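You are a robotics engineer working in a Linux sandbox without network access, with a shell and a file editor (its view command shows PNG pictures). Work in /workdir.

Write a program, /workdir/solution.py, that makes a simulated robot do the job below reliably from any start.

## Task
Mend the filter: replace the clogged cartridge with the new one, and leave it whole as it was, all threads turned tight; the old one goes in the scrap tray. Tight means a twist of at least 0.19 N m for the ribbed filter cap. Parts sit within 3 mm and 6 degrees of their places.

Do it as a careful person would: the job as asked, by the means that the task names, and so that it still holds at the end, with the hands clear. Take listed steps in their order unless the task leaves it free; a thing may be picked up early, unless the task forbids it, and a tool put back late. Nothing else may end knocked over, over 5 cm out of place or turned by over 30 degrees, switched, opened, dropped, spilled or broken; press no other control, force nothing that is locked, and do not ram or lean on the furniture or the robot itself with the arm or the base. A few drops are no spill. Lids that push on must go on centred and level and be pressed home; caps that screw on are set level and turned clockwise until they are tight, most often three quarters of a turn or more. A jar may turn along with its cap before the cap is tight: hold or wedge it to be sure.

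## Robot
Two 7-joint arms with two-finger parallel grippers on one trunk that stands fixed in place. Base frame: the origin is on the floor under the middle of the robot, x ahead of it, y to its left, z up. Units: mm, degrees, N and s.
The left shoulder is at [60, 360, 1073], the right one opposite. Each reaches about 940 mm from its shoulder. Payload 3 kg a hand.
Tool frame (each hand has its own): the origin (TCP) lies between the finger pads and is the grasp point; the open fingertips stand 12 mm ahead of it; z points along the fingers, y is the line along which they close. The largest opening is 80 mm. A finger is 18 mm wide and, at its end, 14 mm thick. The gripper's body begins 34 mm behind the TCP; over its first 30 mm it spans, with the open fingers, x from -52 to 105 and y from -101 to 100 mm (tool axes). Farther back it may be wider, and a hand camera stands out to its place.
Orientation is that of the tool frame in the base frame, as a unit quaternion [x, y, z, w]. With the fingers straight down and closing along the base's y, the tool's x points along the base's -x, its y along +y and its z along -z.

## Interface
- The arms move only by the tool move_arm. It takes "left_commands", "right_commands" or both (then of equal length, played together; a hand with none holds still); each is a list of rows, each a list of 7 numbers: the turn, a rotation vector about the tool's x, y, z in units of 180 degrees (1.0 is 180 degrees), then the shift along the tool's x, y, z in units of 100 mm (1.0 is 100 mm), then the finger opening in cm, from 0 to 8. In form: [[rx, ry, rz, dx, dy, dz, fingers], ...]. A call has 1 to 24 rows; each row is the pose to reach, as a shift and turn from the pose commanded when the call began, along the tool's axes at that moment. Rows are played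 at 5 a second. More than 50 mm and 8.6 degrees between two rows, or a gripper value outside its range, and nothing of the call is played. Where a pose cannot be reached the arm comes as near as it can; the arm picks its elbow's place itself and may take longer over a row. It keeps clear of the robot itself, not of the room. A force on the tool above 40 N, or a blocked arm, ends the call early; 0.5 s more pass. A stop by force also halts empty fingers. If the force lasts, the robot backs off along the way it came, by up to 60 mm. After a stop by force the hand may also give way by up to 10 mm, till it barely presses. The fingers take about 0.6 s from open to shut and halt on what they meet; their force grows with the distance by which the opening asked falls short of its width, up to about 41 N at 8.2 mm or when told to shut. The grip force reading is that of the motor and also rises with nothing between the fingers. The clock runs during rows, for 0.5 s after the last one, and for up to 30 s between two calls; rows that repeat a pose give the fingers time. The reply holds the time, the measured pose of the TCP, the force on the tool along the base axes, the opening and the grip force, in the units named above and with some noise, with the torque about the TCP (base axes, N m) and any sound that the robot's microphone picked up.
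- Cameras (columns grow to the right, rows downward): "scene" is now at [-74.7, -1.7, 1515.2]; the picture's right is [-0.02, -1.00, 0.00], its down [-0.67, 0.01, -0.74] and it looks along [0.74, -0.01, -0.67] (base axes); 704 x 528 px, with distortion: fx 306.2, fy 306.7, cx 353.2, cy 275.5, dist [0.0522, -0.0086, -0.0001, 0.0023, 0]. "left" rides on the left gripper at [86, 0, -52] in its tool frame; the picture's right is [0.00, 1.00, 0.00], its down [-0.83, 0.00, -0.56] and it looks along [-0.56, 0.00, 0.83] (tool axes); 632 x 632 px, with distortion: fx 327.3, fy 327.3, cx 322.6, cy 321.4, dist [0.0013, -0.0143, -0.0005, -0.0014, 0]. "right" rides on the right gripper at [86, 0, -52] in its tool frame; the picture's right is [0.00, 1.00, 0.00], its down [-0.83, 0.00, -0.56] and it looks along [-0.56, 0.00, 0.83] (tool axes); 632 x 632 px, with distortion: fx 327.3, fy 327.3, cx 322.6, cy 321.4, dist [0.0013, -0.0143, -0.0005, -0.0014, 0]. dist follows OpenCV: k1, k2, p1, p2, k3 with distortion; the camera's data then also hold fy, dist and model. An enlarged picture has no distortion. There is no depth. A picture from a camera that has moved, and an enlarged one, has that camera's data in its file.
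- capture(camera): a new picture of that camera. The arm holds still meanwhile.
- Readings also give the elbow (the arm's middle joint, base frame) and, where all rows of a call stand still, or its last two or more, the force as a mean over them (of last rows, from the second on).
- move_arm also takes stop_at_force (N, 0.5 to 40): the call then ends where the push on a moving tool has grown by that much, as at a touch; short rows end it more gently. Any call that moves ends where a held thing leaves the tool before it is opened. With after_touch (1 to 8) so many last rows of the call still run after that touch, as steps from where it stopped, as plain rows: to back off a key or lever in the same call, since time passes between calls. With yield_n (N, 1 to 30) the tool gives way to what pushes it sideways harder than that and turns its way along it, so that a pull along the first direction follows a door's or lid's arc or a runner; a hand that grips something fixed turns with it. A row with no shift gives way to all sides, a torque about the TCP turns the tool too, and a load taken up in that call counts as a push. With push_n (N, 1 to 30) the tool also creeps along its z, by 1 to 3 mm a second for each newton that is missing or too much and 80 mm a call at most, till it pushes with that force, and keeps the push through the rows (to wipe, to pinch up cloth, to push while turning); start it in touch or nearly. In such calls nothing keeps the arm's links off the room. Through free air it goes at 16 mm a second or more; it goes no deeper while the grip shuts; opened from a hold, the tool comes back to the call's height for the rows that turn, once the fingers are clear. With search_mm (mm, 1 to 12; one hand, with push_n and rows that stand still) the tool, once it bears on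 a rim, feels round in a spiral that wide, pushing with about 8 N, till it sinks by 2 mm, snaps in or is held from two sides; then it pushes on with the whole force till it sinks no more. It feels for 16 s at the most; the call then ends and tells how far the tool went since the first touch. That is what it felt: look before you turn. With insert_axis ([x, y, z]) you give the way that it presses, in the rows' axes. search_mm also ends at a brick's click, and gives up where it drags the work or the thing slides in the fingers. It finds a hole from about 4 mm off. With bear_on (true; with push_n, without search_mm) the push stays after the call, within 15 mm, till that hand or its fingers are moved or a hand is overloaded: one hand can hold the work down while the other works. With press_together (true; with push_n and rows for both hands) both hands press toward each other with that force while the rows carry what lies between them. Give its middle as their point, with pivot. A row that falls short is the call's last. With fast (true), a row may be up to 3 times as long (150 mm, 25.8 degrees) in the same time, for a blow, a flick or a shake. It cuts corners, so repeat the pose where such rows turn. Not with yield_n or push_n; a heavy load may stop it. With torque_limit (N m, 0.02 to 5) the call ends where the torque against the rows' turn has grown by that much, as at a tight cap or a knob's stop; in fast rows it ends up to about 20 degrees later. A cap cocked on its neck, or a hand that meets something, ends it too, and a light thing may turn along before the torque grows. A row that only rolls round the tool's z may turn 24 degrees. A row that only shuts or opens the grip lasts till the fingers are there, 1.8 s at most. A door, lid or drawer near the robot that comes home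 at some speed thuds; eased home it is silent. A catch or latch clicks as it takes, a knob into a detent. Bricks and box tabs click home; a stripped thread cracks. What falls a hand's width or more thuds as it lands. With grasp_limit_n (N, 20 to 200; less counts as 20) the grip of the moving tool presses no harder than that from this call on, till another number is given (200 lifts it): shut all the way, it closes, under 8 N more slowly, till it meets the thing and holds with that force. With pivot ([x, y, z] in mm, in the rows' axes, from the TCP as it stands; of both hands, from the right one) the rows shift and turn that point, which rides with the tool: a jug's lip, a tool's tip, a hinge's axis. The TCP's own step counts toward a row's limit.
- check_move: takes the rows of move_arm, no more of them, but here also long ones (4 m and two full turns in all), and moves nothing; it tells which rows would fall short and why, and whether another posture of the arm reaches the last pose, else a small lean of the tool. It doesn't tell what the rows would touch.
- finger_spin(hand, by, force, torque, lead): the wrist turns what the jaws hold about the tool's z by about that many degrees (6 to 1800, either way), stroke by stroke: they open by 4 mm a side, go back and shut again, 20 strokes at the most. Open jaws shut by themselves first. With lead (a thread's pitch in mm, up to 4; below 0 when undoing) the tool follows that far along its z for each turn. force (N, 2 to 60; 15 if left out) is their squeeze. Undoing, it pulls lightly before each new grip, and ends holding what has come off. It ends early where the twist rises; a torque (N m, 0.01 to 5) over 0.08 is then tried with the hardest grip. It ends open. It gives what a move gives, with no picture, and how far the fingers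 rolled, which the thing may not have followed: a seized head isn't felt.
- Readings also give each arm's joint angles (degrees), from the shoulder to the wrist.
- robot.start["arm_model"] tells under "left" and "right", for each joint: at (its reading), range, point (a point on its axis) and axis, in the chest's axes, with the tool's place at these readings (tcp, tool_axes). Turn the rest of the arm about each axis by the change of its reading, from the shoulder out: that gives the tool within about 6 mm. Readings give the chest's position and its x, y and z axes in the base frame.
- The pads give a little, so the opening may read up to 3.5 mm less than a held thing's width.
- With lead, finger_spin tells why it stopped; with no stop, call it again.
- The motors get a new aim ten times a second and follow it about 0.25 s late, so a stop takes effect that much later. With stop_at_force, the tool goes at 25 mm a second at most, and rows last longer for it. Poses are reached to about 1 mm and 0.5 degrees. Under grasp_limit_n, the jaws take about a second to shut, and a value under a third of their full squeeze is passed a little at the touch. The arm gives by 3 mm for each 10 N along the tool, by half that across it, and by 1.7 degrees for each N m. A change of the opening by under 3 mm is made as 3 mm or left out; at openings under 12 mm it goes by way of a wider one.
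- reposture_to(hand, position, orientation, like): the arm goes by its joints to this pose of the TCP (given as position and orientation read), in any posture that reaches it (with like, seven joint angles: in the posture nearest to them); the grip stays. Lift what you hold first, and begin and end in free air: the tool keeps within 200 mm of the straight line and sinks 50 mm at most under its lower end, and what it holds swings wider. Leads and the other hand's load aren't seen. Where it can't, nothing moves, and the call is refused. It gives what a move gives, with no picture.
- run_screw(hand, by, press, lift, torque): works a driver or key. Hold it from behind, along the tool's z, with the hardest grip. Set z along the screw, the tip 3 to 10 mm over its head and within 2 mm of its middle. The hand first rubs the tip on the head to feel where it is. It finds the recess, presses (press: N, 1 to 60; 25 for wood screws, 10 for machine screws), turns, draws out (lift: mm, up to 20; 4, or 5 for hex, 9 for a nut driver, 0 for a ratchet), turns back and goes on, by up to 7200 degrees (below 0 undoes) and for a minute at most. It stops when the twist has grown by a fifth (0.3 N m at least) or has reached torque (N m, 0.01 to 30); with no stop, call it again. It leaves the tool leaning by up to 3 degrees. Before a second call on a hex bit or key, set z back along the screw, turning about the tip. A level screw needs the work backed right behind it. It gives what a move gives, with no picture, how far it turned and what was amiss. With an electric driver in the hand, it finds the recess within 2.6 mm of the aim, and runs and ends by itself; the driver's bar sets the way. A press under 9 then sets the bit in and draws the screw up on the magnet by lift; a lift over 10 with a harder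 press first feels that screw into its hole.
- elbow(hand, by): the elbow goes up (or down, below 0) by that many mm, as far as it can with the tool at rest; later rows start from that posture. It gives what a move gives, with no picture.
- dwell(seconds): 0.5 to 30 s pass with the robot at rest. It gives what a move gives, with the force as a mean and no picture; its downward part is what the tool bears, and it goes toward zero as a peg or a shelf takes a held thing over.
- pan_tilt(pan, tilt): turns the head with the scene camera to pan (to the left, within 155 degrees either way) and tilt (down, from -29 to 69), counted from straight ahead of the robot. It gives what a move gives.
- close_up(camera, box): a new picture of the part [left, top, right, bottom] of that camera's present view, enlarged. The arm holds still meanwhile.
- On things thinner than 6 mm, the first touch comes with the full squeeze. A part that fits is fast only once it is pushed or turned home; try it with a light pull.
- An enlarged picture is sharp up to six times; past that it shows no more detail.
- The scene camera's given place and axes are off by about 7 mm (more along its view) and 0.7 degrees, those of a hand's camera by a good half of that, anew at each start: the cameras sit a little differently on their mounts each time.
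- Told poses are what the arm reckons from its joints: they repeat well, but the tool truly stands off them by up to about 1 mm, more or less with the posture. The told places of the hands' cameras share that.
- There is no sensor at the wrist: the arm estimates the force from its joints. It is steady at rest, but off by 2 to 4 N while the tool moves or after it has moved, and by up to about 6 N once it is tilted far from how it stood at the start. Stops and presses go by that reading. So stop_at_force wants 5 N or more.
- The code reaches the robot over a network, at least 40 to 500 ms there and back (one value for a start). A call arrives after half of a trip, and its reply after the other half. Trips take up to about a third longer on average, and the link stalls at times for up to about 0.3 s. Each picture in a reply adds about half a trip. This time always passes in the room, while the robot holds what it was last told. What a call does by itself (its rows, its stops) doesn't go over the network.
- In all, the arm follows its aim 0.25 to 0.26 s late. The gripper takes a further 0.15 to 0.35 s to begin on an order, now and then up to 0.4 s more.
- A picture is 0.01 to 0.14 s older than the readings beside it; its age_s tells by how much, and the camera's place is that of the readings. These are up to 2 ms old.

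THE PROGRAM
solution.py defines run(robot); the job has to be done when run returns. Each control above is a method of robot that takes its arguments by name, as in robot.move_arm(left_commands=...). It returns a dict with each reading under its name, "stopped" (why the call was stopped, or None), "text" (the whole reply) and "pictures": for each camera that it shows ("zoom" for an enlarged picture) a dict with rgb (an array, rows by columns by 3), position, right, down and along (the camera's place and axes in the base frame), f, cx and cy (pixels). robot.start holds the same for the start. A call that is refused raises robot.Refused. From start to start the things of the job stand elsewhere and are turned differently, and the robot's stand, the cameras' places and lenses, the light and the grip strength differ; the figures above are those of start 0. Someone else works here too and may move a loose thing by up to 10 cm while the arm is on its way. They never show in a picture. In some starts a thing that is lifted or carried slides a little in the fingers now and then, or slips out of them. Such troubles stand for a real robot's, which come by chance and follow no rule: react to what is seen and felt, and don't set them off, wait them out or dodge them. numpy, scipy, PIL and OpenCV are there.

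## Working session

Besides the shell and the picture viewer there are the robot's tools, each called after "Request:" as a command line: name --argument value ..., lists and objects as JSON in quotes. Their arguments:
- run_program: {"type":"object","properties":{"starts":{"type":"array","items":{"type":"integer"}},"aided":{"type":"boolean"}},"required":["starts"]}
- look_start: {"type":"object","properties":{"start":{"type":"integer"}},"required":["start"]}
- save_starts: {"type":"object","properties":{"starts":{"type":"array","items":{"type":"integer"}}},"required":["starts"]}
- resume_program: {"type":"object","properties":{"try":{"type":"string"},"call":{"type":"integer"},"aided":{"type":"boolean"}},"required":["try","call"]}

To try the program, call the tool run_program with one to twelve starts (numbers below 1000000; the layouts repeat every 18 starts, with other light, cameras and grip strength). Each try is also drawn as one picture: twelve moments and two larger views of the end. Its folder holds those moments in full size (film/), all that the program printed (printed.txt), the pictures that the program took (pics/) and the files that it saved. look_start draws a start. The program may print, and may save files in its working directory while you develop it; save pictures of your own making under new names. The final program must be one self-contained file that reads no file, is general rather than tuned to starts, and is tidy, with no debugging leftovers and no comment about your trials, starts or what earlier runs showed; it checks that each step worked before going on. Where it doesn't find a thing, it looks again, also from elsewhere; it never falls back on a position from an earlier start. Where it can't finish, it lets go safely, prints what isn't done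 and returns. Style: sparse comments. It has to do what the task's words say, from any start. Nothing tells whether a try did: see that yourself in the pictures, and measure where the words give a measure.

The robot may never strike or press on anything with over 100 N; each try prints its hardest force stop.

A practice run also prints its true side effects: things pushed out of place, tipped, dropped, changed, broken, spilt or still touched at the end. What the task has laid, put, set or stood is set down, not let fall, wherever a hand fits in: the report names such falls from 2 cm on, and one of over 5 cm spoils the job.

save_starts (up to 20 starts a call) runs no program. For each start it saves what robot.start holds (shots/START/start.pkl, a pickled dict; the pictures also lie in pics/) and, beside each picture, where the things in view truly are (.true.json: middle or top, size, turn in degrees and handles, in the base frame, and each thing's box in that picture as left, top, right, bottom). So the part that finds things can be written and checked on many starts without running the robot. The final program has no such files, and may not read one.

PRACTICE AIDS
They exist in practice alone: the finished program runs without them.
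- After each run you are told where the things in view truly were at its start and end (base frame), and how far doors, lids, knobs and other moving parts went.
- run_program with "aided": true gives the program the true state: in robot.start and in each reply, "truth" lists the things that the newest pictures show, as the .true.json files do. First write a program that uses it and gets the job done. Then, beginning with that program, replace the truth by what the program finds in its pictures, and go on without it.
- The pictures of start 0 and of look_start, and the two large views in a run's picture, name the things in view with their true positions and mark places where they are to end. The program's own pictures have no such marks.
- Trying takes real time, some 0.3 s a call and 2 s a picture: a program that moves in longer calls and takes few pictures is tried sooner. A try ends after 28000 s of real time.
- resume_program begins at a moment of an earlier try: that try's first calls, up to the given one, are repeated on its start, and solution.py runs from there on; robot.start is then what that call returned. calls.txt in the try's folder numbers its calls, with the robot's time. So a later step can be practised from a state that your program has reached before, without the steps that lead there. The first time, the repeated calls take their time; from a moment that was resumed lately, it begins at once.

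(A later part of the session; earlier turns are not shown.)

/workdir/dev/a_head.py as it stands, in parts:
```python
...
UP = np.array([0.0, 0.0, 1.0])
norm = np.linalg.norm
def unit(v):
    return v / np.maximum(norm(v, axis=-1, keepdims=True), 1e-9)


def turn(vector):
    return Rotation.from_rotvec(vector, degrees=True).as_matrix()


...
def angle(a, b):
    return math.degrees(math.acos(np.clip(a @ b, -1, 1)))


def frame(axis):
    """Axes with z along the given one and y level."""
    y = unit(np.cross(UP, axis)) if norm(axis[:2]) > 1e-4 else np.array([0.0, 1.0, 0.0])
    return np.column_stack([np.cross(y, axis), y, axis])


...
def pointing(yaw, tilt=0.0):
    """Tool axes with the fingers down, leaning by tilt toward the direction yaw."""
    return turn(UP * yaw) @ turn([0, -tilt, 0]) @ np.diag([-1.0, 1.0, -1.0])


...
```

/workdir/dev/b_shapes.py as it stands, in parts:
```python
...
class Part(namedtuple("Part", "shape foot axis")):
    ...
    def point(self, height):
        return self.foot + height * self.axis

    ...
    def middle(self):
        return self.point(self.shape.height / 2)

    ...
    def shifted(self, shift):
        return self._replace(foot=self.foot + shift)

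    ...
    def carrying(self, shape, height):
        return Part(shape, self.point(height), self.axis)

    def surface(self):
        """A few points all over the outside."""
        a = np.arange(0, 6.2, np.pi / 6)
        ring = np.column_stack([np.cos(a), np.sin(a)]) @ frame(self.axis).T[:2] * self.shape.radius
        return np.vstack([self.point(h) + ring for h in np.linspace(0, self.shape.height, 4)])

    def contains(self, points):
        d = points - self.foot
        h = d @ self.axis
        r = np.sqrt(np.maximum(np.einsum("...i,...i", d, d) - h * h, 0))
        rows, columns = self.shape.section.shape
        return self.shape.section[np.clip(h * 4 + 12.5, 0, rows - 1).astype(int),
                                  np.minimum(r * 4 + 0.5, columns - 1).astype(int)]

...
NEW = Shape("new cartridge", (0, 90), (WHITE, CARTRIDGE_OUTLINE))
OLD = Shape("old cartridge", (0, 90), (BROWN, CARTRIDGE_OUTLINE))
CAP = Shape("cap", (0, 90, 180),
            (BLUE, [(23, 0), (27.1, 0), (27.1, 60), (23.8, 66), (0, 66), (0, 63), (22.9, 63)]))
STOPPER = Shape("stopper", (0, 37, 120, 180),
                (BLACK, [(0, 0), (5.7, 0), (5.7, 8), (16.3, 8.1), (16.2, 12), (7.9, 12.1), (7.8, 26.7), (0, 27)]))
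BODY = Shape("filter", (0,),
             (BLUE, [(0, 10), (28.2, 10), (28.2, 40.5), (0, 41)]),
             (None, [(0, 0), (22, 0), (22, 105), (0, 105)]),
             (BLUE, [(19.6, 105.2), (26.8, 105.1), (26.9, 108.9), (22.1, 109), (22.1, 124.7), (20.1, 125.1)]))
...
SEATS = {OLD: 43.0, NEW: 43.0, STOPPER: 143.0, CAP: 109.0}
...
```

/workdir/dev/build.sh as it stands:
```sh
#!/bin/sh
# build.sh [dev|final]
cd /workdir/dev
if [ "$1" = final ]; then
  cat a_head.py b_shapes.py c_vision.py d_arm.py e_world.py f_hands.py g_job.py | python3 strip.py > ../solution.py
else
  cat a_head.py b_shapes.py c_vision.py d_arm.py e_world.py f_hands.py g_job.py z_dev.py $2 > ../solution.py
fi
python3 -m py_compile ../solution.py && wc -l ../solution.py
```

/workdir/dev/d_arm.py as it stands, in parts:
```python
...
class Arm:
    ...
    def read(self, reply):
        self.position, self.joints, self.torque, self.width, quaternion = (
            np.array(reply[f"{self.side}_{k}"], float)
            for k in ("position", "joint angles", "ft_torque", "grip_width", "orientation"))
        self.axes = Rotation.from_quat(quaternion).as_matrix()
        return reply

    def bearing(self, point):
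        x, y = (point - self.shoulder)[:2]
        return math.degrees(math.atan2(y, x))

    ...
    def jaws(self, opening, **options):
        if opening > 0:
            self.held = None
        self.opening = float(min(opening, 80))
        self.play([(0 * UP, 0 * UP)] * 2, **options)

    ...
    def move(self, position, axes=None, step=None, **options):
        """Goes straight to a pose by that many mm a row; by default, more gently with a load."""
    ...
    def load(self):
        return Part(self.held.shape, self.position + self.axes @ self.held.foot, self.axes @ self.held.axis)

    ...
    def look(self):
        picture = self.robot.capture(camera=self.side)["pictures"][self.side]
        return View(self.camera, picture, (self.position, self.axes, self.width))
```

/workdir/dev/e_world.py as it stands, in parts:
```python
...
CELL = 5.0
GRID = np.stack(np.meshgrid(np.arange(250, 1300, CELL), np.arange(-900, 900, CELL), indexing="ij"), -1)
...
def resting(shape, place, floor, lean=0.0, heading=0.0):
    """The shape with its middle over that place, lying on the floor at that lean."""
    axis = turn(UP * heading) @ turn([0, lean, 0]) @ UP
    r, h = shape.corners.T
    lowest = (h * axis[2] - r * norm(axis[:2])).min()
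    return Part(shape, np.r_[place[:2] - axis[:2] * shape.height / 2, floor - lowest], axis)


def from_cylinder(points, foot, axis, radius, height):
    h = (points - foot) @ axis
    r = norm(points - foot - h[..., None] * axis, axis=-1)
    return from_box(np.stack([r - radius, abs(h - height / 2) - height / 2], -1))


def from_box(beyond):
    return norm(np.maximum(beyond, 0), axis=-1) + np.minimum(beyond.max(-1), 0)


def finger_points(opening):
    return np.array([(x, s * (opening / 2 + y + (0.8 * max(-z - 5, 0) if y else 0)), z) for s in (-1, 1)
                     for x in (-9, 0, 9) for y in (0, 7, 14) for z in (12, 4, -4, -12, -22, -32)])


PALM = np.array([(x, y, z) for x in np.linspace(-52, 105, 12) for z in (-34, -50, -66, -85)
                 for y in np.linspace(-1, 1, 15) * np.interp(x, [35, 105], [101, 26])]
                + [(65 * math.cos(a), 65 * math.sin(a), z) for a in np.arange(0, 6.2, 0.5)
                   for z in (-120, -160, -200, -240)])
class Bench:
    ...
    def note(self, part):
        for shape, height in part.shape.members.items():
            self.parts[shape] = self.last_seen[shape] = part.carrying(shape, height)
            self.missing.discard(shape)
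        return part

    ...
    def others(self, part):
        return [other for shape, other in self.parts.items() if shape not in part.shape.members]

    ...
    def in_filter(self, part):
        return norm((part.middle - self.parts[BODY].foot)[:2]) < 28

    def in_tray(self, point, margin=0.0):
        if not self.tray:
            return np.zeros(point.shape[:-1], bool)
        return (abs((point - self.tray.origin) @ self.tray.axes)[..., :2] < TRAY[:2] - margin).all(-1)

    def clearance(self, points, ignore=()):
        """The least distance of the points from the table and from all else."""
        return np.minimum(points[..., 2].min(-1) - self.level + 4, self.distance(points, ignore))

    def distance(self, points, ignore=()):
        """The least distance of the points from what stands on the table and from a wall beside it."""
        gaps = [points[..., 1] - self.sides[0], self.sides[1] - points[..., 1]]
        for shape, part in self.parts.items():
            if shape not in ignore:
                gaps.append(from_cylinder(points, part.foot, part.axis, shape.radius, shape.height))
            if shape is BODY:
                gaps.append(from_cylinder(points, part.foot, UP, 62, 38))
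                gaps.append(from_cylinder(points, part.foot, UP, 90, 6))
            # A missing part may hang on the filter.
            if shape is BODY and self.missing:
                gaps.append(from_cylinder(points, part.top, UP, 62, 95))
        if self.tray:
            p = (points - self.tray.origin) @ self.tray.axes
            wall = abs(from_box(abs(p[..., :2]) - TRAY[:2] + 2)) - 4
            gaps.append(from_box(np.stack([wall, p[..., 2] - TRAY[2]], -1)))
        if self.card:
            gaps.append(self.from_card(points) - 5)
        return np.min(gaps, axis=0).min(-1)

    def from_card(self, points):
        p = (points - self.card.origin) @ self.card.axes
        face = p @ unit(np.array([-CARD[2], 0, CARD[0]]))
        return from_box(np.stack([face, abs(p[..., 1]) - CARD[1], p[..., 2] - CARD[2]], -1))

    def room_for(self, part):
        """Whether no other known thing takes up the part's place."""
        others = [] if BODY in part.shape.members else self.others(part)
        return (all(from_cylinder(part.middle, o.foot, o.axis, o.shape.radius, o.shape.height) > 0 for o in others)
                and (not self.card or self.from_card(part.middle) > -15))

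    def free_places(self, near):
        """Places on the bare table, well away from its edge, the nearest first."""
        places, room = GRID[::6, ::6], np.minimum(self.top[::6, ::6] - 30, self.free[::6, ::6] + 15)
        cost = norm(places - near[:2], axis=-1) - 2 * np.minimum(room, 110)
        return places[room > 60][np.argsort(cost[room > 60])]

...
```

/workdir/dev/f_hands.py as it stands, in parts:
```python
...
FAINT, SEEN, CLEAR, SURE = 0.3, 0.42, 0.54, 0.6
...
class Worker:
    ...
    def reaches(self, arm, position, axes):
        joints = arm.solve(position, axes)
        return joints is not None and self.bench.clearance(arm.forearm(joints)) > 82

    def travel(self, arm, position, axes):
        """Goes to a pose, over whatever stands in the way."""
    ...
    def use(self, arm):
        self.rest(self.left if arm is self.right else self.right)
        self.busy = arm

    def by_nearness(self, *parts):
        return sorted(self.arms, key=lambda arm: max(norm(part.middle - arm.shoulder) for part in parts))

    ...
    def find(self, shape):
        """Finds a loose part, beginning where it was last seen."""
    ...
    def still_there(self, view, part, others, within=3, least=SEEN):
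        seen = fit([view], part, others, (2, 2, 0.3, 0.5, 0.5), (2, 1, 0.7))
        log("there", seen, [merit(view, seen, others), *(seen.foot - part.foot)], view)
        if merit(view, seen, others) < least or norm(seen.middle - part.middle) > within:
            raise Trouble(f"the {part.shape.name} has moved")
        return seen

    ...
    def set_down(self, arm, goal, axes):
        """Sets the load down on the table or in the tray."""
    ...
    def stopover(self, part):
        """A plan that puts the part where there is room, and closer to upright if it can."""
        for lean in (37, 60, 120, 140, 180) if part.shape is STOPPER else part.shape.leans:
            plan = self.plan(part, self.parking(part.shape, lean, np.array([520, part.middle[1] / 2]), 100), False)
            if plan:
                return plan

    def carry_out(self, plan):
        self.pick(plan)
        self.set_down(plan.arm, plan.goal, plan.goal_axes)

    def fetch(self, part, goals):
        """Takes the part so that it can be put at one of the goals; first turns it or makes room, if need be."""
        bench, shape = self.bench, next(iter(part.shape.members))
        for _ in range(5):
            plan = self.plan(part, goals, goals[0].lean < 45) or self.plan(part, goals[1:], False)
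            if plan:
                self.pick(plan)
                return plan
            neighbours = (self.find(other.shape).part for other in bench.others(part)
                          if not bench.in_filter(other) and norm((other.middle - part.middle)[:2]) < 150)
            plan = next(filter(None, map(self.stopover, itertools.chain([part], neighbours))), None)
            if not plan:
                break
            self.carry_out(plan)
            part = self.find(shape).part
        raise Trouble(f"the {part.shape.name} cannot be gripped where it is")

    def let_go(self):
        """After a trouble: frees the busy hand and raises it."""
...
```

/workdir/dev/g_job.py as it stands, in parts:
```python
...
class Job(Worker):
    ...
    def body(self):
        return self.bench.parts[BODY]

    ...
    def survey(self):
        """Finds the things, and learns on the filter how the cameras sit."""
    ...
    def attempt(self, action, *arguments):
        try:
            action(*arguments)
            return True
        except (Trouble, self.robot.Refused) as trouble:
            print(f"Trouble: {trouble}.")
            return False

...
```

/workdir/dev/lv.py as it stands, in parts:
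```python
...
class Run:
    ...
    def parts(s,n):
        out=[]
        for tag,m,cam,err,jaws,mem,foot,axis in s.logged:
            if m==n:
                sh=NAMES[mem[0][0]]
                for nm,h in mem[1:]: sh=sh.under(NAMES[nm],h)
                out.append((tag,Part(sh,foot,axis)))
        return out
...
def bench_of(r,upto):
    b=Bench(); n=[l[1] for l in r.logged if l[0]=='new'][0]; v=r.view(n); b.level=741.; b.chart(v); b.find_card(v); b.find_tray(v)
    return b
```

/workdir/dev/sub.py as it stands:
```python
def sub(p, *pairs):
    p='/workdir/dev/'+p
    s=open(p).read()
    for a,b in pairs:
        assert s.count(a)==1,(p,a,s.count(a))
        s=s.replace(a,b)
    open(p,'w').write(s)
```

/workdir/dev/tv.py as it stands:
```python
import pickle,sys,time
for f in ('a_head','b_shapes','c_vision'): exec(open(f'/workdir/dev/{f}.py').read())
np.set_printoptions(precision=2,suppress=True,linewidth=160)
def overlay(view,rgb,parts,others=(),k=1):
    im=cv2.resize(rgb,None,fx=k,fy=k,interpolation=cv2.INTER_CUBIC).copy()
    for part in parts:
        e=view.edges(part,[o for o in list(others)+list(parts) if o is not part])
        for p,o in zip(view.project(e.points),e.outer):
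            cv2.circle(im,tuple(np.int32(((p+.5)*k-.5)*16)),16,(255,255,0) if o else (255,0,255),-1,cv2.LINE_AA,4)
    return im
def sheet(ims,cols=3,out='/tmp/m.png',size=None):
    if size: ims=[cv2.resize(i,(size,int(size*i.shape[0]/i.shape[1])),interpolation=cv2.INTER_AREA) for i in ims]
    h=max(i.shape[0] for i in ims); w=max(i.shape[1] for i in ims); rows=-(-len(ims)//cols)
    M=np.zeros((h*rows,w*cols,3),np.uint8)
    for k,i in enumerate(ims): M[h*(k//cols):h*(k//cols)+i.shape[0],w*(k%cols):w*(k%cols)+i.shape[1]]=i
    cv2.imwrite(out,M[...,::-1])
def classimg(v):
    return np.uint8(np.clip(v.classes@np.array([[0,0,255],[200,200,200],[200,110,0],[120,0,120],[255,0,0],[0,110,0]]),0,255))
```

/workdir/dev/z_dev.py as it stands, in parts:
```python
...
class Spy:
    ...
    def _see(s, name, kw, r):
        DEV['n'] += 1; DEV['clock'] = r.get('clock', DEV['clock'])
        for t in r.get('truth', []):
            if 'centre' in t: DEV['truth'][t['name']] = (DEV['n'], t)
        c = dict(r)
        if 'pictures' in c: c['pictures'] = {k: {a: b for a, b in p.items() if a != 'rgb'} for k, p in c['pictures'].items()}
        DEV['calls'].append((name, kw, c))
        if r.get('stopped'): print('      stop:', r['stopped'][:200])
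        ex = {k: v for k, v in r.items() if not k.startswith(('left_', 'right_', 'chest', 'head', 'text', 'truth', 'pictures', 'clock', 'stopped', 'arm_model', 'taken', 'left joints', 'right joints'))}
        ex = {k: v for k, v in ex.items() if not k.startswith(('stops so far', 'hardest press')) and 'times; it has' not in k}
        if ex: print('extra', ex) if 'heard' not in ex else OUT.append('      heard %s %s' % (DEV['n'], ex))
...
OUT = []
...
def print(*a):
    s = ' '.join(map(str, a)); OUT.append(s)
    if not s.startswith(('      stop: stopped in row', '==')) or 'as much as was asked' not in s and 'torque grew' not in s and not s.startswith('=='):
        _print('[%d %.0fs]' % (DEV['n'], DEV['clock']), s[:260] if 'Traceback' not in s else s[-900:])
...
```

```bash
cd /workdir; python3 - <<'EOF'
import pickle,numpy as np
np.set_printoptions(precision=0,suppress=True,linewidth=200)
for d,a,b in (('027_start20',119,172),('027_start21',196,223)):
    R=pickle.load(open(f'runs/{d}/rec.pkl','rb'))['calls']
    for n in range(a,b):
        nm,kw,r=R[n]
        if nm=='capture': continue
        rows=kw.get('right_commands')
        print(n,nm[:5],'' if not rows else np.array(rows[-1])*[180,180,180,100,100,100,10],r.get('right_position'),r.get('right_joint angles'),r['text'][:40] if nm=='check_move' else '')
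EOF
grep -h -A4 "push" runs/027_start21/printed.txt | grep -v extra | cut -c1-160 | head -24
```

```text
120 check [-31.   0. 177. -35.   0.  72.   1.] None None right hand would fall short: row 19, 20,
121 check [   0.    0.    0.  -30.    0. -171.    1.] None None every row is in reach
122 move_ [   0.   -0.    0.  -30.    0. -171.    1.] [867.5, -323.8, 1061.0] [12.1, 51.1, -20.2, 46.9, 16.6, 74.0, -5.2] 
123 repos  [914.0, -321.5, 1060.7] [4.4, 45.9, -3.0, 61.8, 3.3, 42.4, -181.7] 
124 move_ [  -0.   -0.    0. -119.    1.  207.    1.] [914.2, -321.0, 822.9] [4.0, 65.5, -2.0, 62.4, 2.9, 22.1, -181.5] 
125 move_ [  0.   0.   0. -30.  -0.  52.   1.] [914.2, -321.8, 762.0] [3.4, 74.6, -1.3, 54.9, 1.8, 20.6, -180.9] 
126 move_ [  0.   0.   0. -47.  -0. -27.   1.] [860.5, -323.4, 762.6] [4.4, 62.3, -1.9, 79.3, 4.1, 8.4, -182.2] 
127 move_ [  0.  -0.  -0. -33.   0. -19.   1.] [822.0, -325.9, 761.6] [4.0, 56.6, -1.2, 91.4, 3.3, 2.0, -182.0] 
129 move_ [ 0.  0.  0.  7. -0.  4.  1.] [829.9, -325.4, 761.6] [4.0, 57.7, -1.3, 89.0, 3.0, 3.3, -181.7] 
130 move_ [  0.   0.   0.  50.   0. -87.   1.] [829.9, -325.7, 861.9] [4.8, 44.9, -2.2, 95.2, 3.7, 9.9, -182.2] 
132 check [-26. -22.  97. -20.  -0. -26.  80.] None None every row is in reach
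133 move_ [-26. -22.  97. -20.  -0. -26.  80.] [799.6, -326.6, 873.9] [18.7, 49.8, -22.5, 76.1, 20.0, 58.1, -89.8] 
135 check [  0.  -0.  80.  -0.   5. -15.  80.] None None every row is in reach
136 move_ [  0.  -0.  80.  -0.   5. -15.  80.] [794.5, -326.0, 889.2] [28.6, 51.8, -36.9, 77.0, 32.3, 61.9, -15.8] 
138 check [  62.    0. -169.  -33.   -1.   67.    1.] None None every row is in reach
139 move_ [  22.  -16. -104.  -19.   -1.   39.    1.] [813.9, -325.9, 850.1] [15.5, 45.3, -13.5, 94.3, 22.7, 19.2, -120.1] 
140 move_ [ 11.  14. -74.   1.  -1.  31.   1.] [827.6, -324.7, 821.9] [1.7, 50.9, -0.6, 97.5, -9.4, -8.6, -171.5] 
141 move_ [  0.  -0.   0. -39.   0.  46.   1.] [826.9, -325.0, 762.2] [2.4, 59.3, -1.8, 92.4, -10.2, -12.0, -170.0] 
142 move_ [  0.  -0.   0. -41.  -1. -35.   1.] [773.3, -326.8, 762.6] [3.7, 53.4, -2.3, 106.2, -5.4, -19.7, -174.1] 
143 move_ [ -0.  -0.   0. -29.  -1. -24.   1.] [735.6, -328.0, 761.3] [4.9, 50.2, -3.6, 114.6, -5.6, -24.9, -173.2] 
145 move_ [ 0. -0.  0.  6.  0.  5.  1.] [743.4, -327.4, 761.7] [4.9, 50.8, -3.6, 112.9, -5.8, -23.9, -173.0] 
146 move_ [  0.  -0.   0.  64.  -0. -77.   1.] [743.5, -328.0, 861.2] [4.2, 36.0, -3.5, 119.8, -9.5, -16.1, -170.6] 
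148 check [-35. -29.  95. -15.  -1. -28.  80.] None None every row is in reach
149 move_ [-35. -29.  95. -15.  -1. -28.  80.] [714.7, -328.6, 873.4] [23.3, 34.9, -22.7, 102.2, 17.4, 46.6, -90.7] 
151 check [  0.  -0.  80.   5.   9. -16.  80.] None None every row is in reach
152 move_ [  0.  -0.  80.   5.   9. -16.  80.] [705.1, -331.8, 889.7] [36.9, 36.3, -38.5, 104.1, 28.9, 49.9, -17.9] 
154 check [-47.  -0. 174.   6. -77.  68.   1.] None None every row is in reach
155 move_ [-17. -12. 106.   3. -46.  40.   1.] [703.7, -377.2, 850.0] [44.5, 42.3, -45.8, 113.9, 63.8, 29.1, 59.7] 
156 move_ [ -8.  10.  73. -33.  -1.  26.   1.] [701.8, -409.3, 821.9] [38.1, 44.3, -39.2, 113.2, 95.8, 19.9, 101.8] 
157 move_ [  0.   0.   0. -30.  -0.  52.   1.] [702.7, -408.7, 762.1] [35.2, 52.4, -35.9, 108.0, 106.2, 20.3, 94.4] 
158 move_ [  0.  -0.   0.  -0. -54.  -0.   1.] [699.6, -355.2, 762.1] [39.7, 51.8, -34.2, 108.3, 106.5, 16.4, 98.1] 
159 move_ [  0.   0.   0.  -0. -18.   0.   1.] [699.0, -336.4, 762.4] [40.8, 51.5, -33.2, 108.1, 106.0, 14.8, 99.7] 
161 move_ [ 0. -0.  0.  0.  8.  0.  1.] [699.5, -344.2, 762.4] [40.1, 51.6, -33.4, 108.1, 106.0, 15.3, 99.1] 
162 move_ [  0.  -0.   0.  50.   0. -87.   1.] [698.8, -345.3, 862.3] [45.8, 38.2, -39.9, 117.0, 85.2, 15.3, 115.2] 
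164 check [-25. -23.  92.  11. -74.  -7.  80.] None None right hand would fall short: row 16, 17,
165 check [   0.    0.    0.   99.    1. -172.   80.] None None right hand would fall short: row 1 (row 
166 repos  [698.9, -345.2, 1061.1] [2.6, 5.5, -1.2, 124.5, 2.2, 20.1, -183.2] 
167 repos  [701.1, -271.2, 1060.9] [6.9, 17.8, 1.1, 96.3, -0.4, 65.9, -79.6] 
168 move_ [ -0.  -0.  -0.  -1.  -0. 188.  80.] [702.3, -270.2, 873.6] [6.5, 31.3, 1.6, 104.8, -1.3, 43.8, -79.1] 
170 check [ -0.  -0.  80.  -2.  -7. -15.  80.] None None every row is in reach
171 move_ [ -0.  -0.  80.  -2.  -7. -15.  80.] [709.2, -268.5, 888.9] [18.6, 31.6, -11.7, 102.5, 8.2, 46.9, -5.1] 
196 move_ [  0.   0.   0.  64.  -0. -77.   1.] [745.0, -330.5, 861.8] [41.2, 43.7, -35.2, 105.7, 108.9, 11.3, 94.8] 
198 check [-35. -29.  95. -15.   0. -27.  80.] None None right hand would fall short: row 16, 17,
199 check [   0.    0.    0.  128.   -0. -153.   80.] None None every row is in reach
200 move_ [   0.    0.    0.  128.   -0. -153.   80.] [744.0, -330.2, 1059.7] [-7.4, 29.7, 16.4, 78.8, 162.7, -32.7, 12.8] 
201 repos  [717.0, -331.9, 1060.6] [2.9, 19.8, -0.5, 93.3, 0.4, 67.1, -80.5] 
202 move_ [  0.   0.   0.   1.  -1. 188.  80.] [717.2, -333.0, 873.0] [2.3, 32.7, 0.1, 102.5, -0.2, 44.7, -79.8] 
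204 check [ -0.  -0.  80.   2.   8. -15.  80.] None None every row is in reach
205 move_ [ -0.  -0.  80.   2.   8. -15.  80.] [709.0, -333.0, 887.6] [14.8, 30.9, -13.5, 104.3, 9.4, 45.8, -5.8] 
207 check [-47.   0. 174.   6. -78.  66.   1.] None None every row is in reach
208 move_ [-17. -12. 106.   4. -46.  39.   1.] [707.2, -379.6, 849.1] [25.2, 33.9, -24.9, 115.9, 41.4, 18.7, 72.6] 
209 move_ [ -8.  10.  73. -33.  -1.  25.   1.] [706.2, -411.0, 822.5] [17.7, 37.7, -16.1, 112.4, 84.1, 7.1, 103.0] 
210 move_ [  0.   0.   0. -30.   0.  52.   1.] [706.3, -411.6, 762.4] [14.1, 46.1, -12.2, 105.4, 98.8, 5.9, 88.2] 
211 move_ [  0.   0.   0.  -0. -54.  -0.   1.] [703.6, -370.6, 762.5] [16.8, 45.9, -10.2, 105.3, 100.9, 2.5, 89.2] 
213 move_ [0. 0. 0. 0. 8. 0. 1.] [704.8, -378.3, 761.9] [16.1, 46.1, -10.4, 105.1, 100.3, 3.0, 89.2] 
214 move_ [  0.   0.   0.  50.   0. -87.   1.] [704.6, -378.0, 861.6] [23.7, 32.4, -19.1, 117.1, 72.2, 6.3, 117.3] 
216 check [ -25.  -23.   92.   11. -105.   -7.   80.] None None right hand would fall short: row 16, 17,
217 check [   0.    0.    0.   99.    1. -172.   80.] None None right hand would fall short: row 1 (row 
218 repos  [706.4, -272.9, 1060.5] [6.2, 18.6, 1.7, 95.1, -0.6, 66.2, -79.5] 
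219 move_ [ -0.   0.  -0.   0.   1. 187.  80.] [705.3, -272.7, 873.4] [7.3, 31.7, 0.4, 104.1, -0.3, 44.2, -79.7] 
221 check [ -0.   0.  83.  29.  -9. -14.  80.] None None every row is in reach
222 move_ [  0.   0.  83.  29.  -9. -14.  80.] [712.8, -302.8, 887.2] [17.4, 31.8, -13.8, 102.8, 9.9, 46.6, -6.4] 
[136 272s] push [100.  -0.   0.] 0 0 0 clear 10.0 True [ 646. -330.  759.]
[142 293s]    stopped None [ 758. -330.  759.] expected [ 786. -330.  758.] [-0.9, 0.3, -3.0]
[143 293s]     (143, [783.0, -329.0, 756.0], [34.0, 34.0, 108.0], 2.0, 90)
[146 298s]     (146, [783.0, -329.0, 756.0], [34.0, 34.0, 108.0], 2.0, 90)
--
[152 308s] push [100.   4.  -0.] 20 0 180 clear 10.0 False [ 739. -331.  761.]
[159 336s]    stopped None [ 851. -326.  762.] expected [ 883. -324.  757.] [0.1, -0.4, -0.9]
[160 336s]     (160, [879.0, -325.0, 756.0], [34.0, 34.0, 108.0], 3.0, 90)
[163 342s]     (163, [879.0, -325.0, 756.0], [34.0, 34.0, 108.0], 3.0, 90)
--
[169 354s] push [-80.  -3.   0.] 30 0 180 clear 4.0 False [ 915. -323.  762.]
[177 381s]    stopped None [ 823. -328.  762.] expected [ 800. -328.  757.] [-0.2, 0.4, -1.0]
[178 381s]     (178, [797.0, -329.0, 756.0], [34.0, 34.0, 108.0], 3.0, 90)
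--
[187 398s] push [-80.  -4.   0.] 40 0 180 clear -0.0 False [ 830. -326.  762.]
[193 423s]    stopped None [ 738. -330.  762.] expected [ 717. -332.  757.] [0.3, -1.4, 0.1]
[194 423s]     (194, [709.0, -333.0, 756.0], [34.0, 34.0, 108.0], 3.0, 90)
[197 428s]     (197, [709.0, -333.0, 756.0], [34.0, 34.0, 108.0], 3.0, 90)
--
[206 447s] push [-3. 60. -0.] 30 0 180 clear 5.0 True [ 706. -411.  762.]
[211 467s]    stopped stopped in row 20 (right hand): the force on the tool changed by as much as was asked; the commanded pose now lies on the row's line, as f
[212 467s]     (212, [713.0, -303.0, 756.0], [34.0, 34.0, 108.0], 1.0, 90)
[215 473s]     (215, [713.0, -303.0, 756.0], [34.0, 34.0, 108.0], 2.0, 90)
```

```bash
cd /workdir/dev; python3 - <<'EOF'
exec(open('sub.py').read())
sub('e_world.py',
('''def from_box(beyond):''','''def from_part(points, part):
    return from_cylinder(points, part.foot, part.axis, part.shape.radius, part.shape.height)


def from_box(beyond):'''),
('''gaps.append(from_cylinder(points, part.foot, part.axis, shape.radius, shape.height))''','''gaps.append(from_part(points, part))'''),
('''        return (all(from_cylinder(part.middle, o.foot, o.axis, o.shape.radius, o.shape.height) > 0 for o in others)''',
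 '''        return (all(from_part(part.middle, other) > 0 for other in others)'''),
('''    def free_places(self, near):''','''    def from_edge(self, point):
        return self.top[tuple(np.clip((point[:2] - GRID[0, 0]) // CELL, 0, np.add(self.top.shape, -1)).astype(int))]

    def free_places(self, near):'''))
sub('f_hands.py',
('''    def fetch(self, part, goals):''','''    def ways_out(self, part):
        """Shifts along and across the part that give it more room or bring it nearer, the best first."""
        bench, across = self.bench, frame(part.axis)[:, 1]

        def room(shift):
            return bench.distance(part.surface() + shift, part.shape.members)

        def ease(shift):
            stretch = min(norm((part.middle + shift - arm.shoulder)[:2]) for arm in self.arms) - 760
            return min(room(shift), 120) - max(stretch, 0) - 0.1 * norm(shift)

        ways = [d * length for d in (across, np.cross(across, UP)) for length in (-140, -80, -40, 40, 80, 140)]
        return [way for way in sorted(ways, key=ease, reverse=True)
                if ease(way) > ease(0 * UP) + 10 and bench.from_edge(part.middle + way) > 90
                and min(room(way * k / 6) for k in range(1, 7)) > min(room(0 * UP), 5) - 4]

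    def pushing_poses(self, arm, part, way):
        """(start, end, axes) with which the shut fingertips push the part along that way."""
        bench, fingers, top = self.bench, finger_points(0), part.surface()[:, 2].max()
        # With no room behind the part, the fingertips wedge it forward as they come down.
        for (gap, margin), tilt, yaw, roll, depth in itertools.product(
                ((10, 5), (-6, -4)), (0, 15, 25, 35, 50), (0, -35, 35), range(0, 360, 30), (0.8, 0.55, 0.3)):
            axes = pointing(arm.bearing(part.middle) + yaw, tilt) @ turn(UP * roll)
            height = top - depth * (top - bench.level) - (fingers @ axes[2]).min()
            line = np.r_[(part.middle - 12 * axes[:, 2])[:2], height] - np.arange(110, 0, -2)[:, None] * unit(way)
            touches = line[part.contains(line[:, None] + fingers @ axes.T).any(1)]
            if len(touches) and from_part(touches[0] + PALM @ axes.T, part).min() > 2:
                start, end = touches[0] - gap * unit(way), touches[0] + way
                path = np.vstack([start + UP * 40, np.linspace(start, end, 6)])[:, None]
                if (bench.clearance(path + fingers @ axes.T, part.shape.members).min() > margin
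                        and bench.clearance(path + PALM @ axes.T, part.shape.members).min() > 6
                        and all(self.reaches(arm, position, axes) for position in (start, start + UP * 60, end))):
                    yield start, end, axes

    def push_clear(self, part):
        """Pushes a part that no grip fits toward a better place. Returns whether it could."""
        for way, arm in itertools.product(self.ways_out(part)[:6], self.by_nearness(part)):
            for start, end, axes in self.pushing_poses(arm, part, way):
                log("push", part, [*way, *axes[:, 2]])
                self.use(arm)
                arm.opening = 1.0
                self.travel(arm, start + UP * 60, axes)
                self.still_there(arm.look(), part, self.bench.others(part), least=FAINT)
                self.unplaced |= set(part.shape.members)
                arm.move(start, step=3, stop_at_force=7)
                arm.move(end + UP * (arm.aim[0] - start)[2], step=4, stop_at_force=10)
                self.bench.note(part.shifted(way + (arm.aim[0] - end) * [1, 1, 0]))
                arm.move(arm.aim[0] - 6 * unit(way) + UP * 70, step=10)
                arm.jaws(80)
                return True
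        return False

    def fetch(self, part, goals):'''),
('''            if not plan:
                break
            self.carry_out(plan)
''','''            if plan:
                self.carry_out(plan)
            elif not self.push_clear(part):
                break
'''))
EOF
cat > /tmp/e7.py <<'EOF'
exec(open('/workdir/dev/lv.py').read())
for f in ('f_hands','g_job'): exec(open(f'/workdir/dev/{f}.py').read())
import types
rng=np.random.default_rng(int(sys.argv[2])); shape={'s':STOPPER,'n':NEW,'c':CAP,'o':OLD}[sys.argv[1]]
def log(*a): pass
cnt=Counter()
for d in ['019_start100','019_start102','019_start104','018_start7','022_start208','020_start110']:
    r=Run('/workdir/runs/'+d); job=Job(types.SimpleNamespace(start=r.calls[0][2])); job.bench=b=bench_of(r,0)
    T={t['name']:np.array(t['centre']) for t in r.calls[0][2]['truth'] if 'centre' in t}
    b.parts={}; body=b.note(resting(BODY,T['washer filter body'],741))
    if shape in (STOPPER,CAP): b.note(body.carrying(NEW,43))
    if shape is not OLD: b.note(resting(OLD,b.tray.origin,745))
    if shape is not CAP: b.note(resting(CAP,body.foot+[30,-150,0],741))
    goal=body.carrying(shape,SEATS[shape]); goals=[goal]
    if shape is OLD: goals=[resting(OLD,b.tray.origin,745,90,h) for h in (90,270)]
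    n=0; keep=dict(b.parts)
    while n<int(sys.argv[3]):
        place=body.foot+np.r_[rng.normal(0,110,2),0]+[20,40 if shape in (OLD,STOPPER) else -40,0]
        lean=rng.choice(shape.leans[1:]); part=resting(shape,place,741+4*b.in_tray(place),lean,rng.uniform(0,360))
        b.parts.pop(shape,None)
        if b.distance(part.point(np.linspace(0,shape.height,5)[:,None])+UP*8)<shape.radius*.8 or b.from_edge(place)<20: continue
        n+=1; t0=time.time(); s='%s %s lean %d tray %d dbody %d dcard %d:'%(d[-8:],np.int32(part.middle),lean,b.in_tray(place),norm((part.middle-body.foot)[:2]),b.from_card(part.surface()).min())
        for _ in range(5):
            b.note(part)
            plan=job.plan(part,goals,goals[0].lean<45)
            if plan: s+=' DIRECT'; break
            plan=next(filter(None,map(job.stopover,[part]+[o for o in b.others(part) if not b.in_filter(o) and norm((o.middle-part.middle)[:2])<150])),None)
            if plan and plan.part.shape is not shape:
                s+=' move %s'%plan.part.shape.name; b.note(plan.goal); continue
            if not plan:
                p=next(((way,arm,x) for way,arm in itertools.product(job.ways_out(part)[:6],job.by_nearness(part)) for x in job.pushing_poses(arm,part,way)),None)
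                if not p: s+=' NONE(%d ways)'%len(job.ways_out(part)); break
                s+=' push %s %s tilt %d h %d'%(np.int32(p[0][:2]),p[1].side[0],angle(-p[2][2][:,2],UP),p[2][0][2]-741); part=part.shifted(p[0]); continue
            s+=' via %d'%(plan.goal.lean)
            g=plan.goal; l=min(shape.leans,key=lambda l:abs(l-g.lean)); part=resting(shape,g.middle,741,l,math.degrees(math.atan2(g.axis[1],g.axis[0])))
        b.parts=dict(keep); cnt[('push' in s,s.endswith('DIRECT'))]+=1
        if 'push' in s or not s.endswith('DIRECT'): print(s,'%.0fs'%(time.time()-t0),flush=True)
print(cnt)
EOF
(timeout 560 python3 /tmp/e7.py n 1 8 > /tmp/o1.txt 2>&1 &) ; timeout 560 python3 /tmp/e7.py c 1 8 > /tmp/o2.txt 2>&1; sleep 5; cat /tmp/o1.txt /tmp/o2.txt
```

```text
start100 [676 -31 757] lean 90 tray 0 dbody 84 dcard 215: move cap push [-75 -26] r tilt 25 h 40 DIRECT 1s
start100 [727 128 757] lean 90 tray 0 dbody 102 dcard 149: push [-138   16] l tilt 0 h 27 DIRECT 1s
start100 [830 -70 757] lean 90 tray 0 dbody 134 dcard 55: move cap push [ -35 -135] r tilt 14 h 38 DIRECT 1s
start102 [ 736 -106  757] lean 90 tray 0 dbody 75 dcard 49: NONE(1 ways) 3s
start102 [ 794 -183  757] lean 90 tray 0 dbody 106 dcard 23: NONE(0 ways) 0s
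start102 [ 760 -108  757] lean 90 tray 0 dbody 91 dcard 31: NONE(0 ways) 0s
start102 [ 803 -218  757] lean 90 tray 0 dbody 126 dcard 23: move cap NONE(1 ways) 8s
start104 [809  54 757] lean 90 tray 0 dbody 154 dcard 31: NONE(3 ways) 24s
start104 [819  66 757] lean 90 tray 0 dbody 165 dcard 14: push [-8 79] l tilt 15 h 38 via 89 DIRECT 1s
start208 [634  -3 757] lean 90 tray 0 dbody 107 dcard 269: push [-39  -3] r tilt 34 h 41 DIRECT 1s
start208 [832 -65 757] lean 90 tray 0 dbody 131 dcard 58: move cap push [ -32 -136] r tilt 15 h 39 DIRECT 1s
start208 [644  -9 757] lean 90 tray 0 dbody 99 dcard 240: push [-68 -41] r tilt 15 h 20 DIRECT 1s
start110 [615  20 757] lean 90 tray 0 dbody 81 dcard 241: NONE(0 ways) 0s
start110 [ 711 -106  757] lean 90 tray 0 dbody 80 dcard 163: move cap push [ 54 -58] r tilt 34 h 42 via 89 DIRECT 5s
Counter({(False, True): 34, (True, True): 8, (False, False): 6})
start100 [857  35 768] lean 90 tray 0 dbody 119 dcard 54: NONE(3 ways) 23s
start100 [821  26 768] lean 90 tray 0 dbody 83 dcard 96: NONE(4 ways) 27s
start100 [727 128 768] lean 90 tray 0 dbody 102 dcard 168: push [-135   33] l tilt 0 h 36 DIRECT 0s
start102 [ 807 -169  774] lean 180 tray 0 dbody 118 dcard 8: NONE(2 ways) 17s
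start102 [ 809 -207  768] lean 90 tray 0 dbody 127 dcard 15: NONE(1 ways) 10s
start102 [ 806 -130  768] lean 90 tray 0 dbody 122 dcard 3: NONE(3 ways) 12s
start208 [634  -3 768] lean 90 tray 0 dbody 107 dcard 264: push [  12 -139] r tilt 0 h 22 DIRECT 0s
start208 [793 -51 768] lean 90 tray 0 dbody 95 dcard 111: push [-39  -4] r tilt 15 h 53 push [  17 -138] r tilt 34 h 56 via 89 DIRECT 9s
start110 [ 678 -126  768] lean 90 tray 0 dbody 92 dcard 211: push [  48 -131] r tilt 24 h 55 DIRECT 1s
Counter({(False, True): 39, (False, False): 5, (True, True): 4})
```

```bash
cd /workdir/dev; python3 - <<'EOF'
exec(open('sub.py').read())
sub('f_hands.py',
('''        """Shifts along and across the part that give it more room or bring it nearer, the best first."""
        bench, across = self.bench, frame(part.axis)[:, 1]
''','''        """Shifts that give the part more room or bring it nearer: the best first, the oblique ones last."""
        bench, across = self.bench, frame(part.axis)[:, 1]
'''),
('''        ways = [d * length for d in (across, np.cross(across, UP)) for length in (-140, -80, -40, 40, 80, 140)]
        return [way for way in sorted(ways, key=ease, reverse=True)
                if ease(way) > ease(0 * UP) + 10 and bench.from_edge(part.middle + way) > 90
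                and min(room(way * k / 6) for k in range(1, 7)) > min(room(0 * UP), 5) - 4]
''','''        for first in (0, 45):
            ways = [turn(UP * a) @ across * length for a in range(first, 360, 90) for length in (50, 130)]
            for way in sorted(ways, key=ease, reverse=True):
                if (ease(way) > ease(0 * UP) + 10 and bench.from_edge(part.middle + way) > 90
                        and min(room(way * k / 6) for k in range(1, 7)) > min(room(0 * UP), 0) - 8):
                    yield way
'''),
('self.ways_out(part)[:6]','self.ways_out(part)'))
sub('z_dev.py',("""and 'times; it has' not in k}""","""and 'times; it has' not in k and 'every row' not in k}"""))
EOF
cat > x_push.py <<'EOF'


import os, random
random.seed(os.urandom(8))
def _run(robot):
    job = Job(robot); job.survey(); b = job.bench
    arm = job.right
    mode = random.choice(MODES)
    body = job.body.foot
    if mode == 'far':
        goals = [resting(NEW, np.array([x, body[1] - dy]), b.level, 90, h) for x in (700, 650) for dy in (190, 230) for h in (90, 270)]
    else:
        a = random.uniform(180, 270); d = turn(UP * a) @ [1, 0, 0]
        goals = [resting(NEW, body + d * r, b.level, 90, a + h) for r in (190, 220) for h in (90, 270)]
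    for _ in range(4):
        if job.attempt(lambda: job.carry_out(job.plan(job.find(NEW).part, goals, False))): break
        job.let_go()
    part = job.find(NEW).part
    d = frame(part.axis)[:, 1]
    if mode == 'far':
        d = d * np.sign(d[0]); L = next((L for L in range(0, 400, 2) if b.from_card(part.surface() + d * L).min() < -3 or norm((part.middle + d * L - arm.shoulder)[:2]) > 900), 0)
    else:
        d = d * np.sign(d @ (body - part.middle)); L = next((L for L in range(0, 400, 2) if b.distance(part.surface() + d * L, {NEW}) < -2), 0)
    start, end, axes = next(job.pushing_poses(arm, part, d * L))
    arm.opening = 1.0; job.travel(arm, start + UP * 60, axes); arm.move(start); print(arm.move(end, step=5, stop_at_force=10)); arm.move(arm.aim[0] - 8 * d + UP * 70); arm.jaws(80)
    b.note(part.shifted(d * L)); job.unplaced.add(NEW)
    part = job.find(NEW).part
    print('SETUP', mode, part.middle.round(), part.axis.round(2), 'card', b.from_card(part.surface()).min().round(), 'body', norm((part.middle - body)[:2]).round())
    goal = resting(NEW, np.array([540., -330]), b.level)
    def again():
        plan = job.fetch(job.find(NEW).part, [goal]); job.set_down(plan.arm, plan.goal, plan.goal_axes)
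    for _ in range(3):
        if job.attempt(again): print('RECOVERED'); break
        job.let_go()
    print('\n'.join(l for l in OUT if ' push ' in l))
EOF
echo "MODES=['far','far','near']" > x_modes.py; ./build.sh dev "x_modes.py x_push.py"
```

```text
1629 ../solution.py
```

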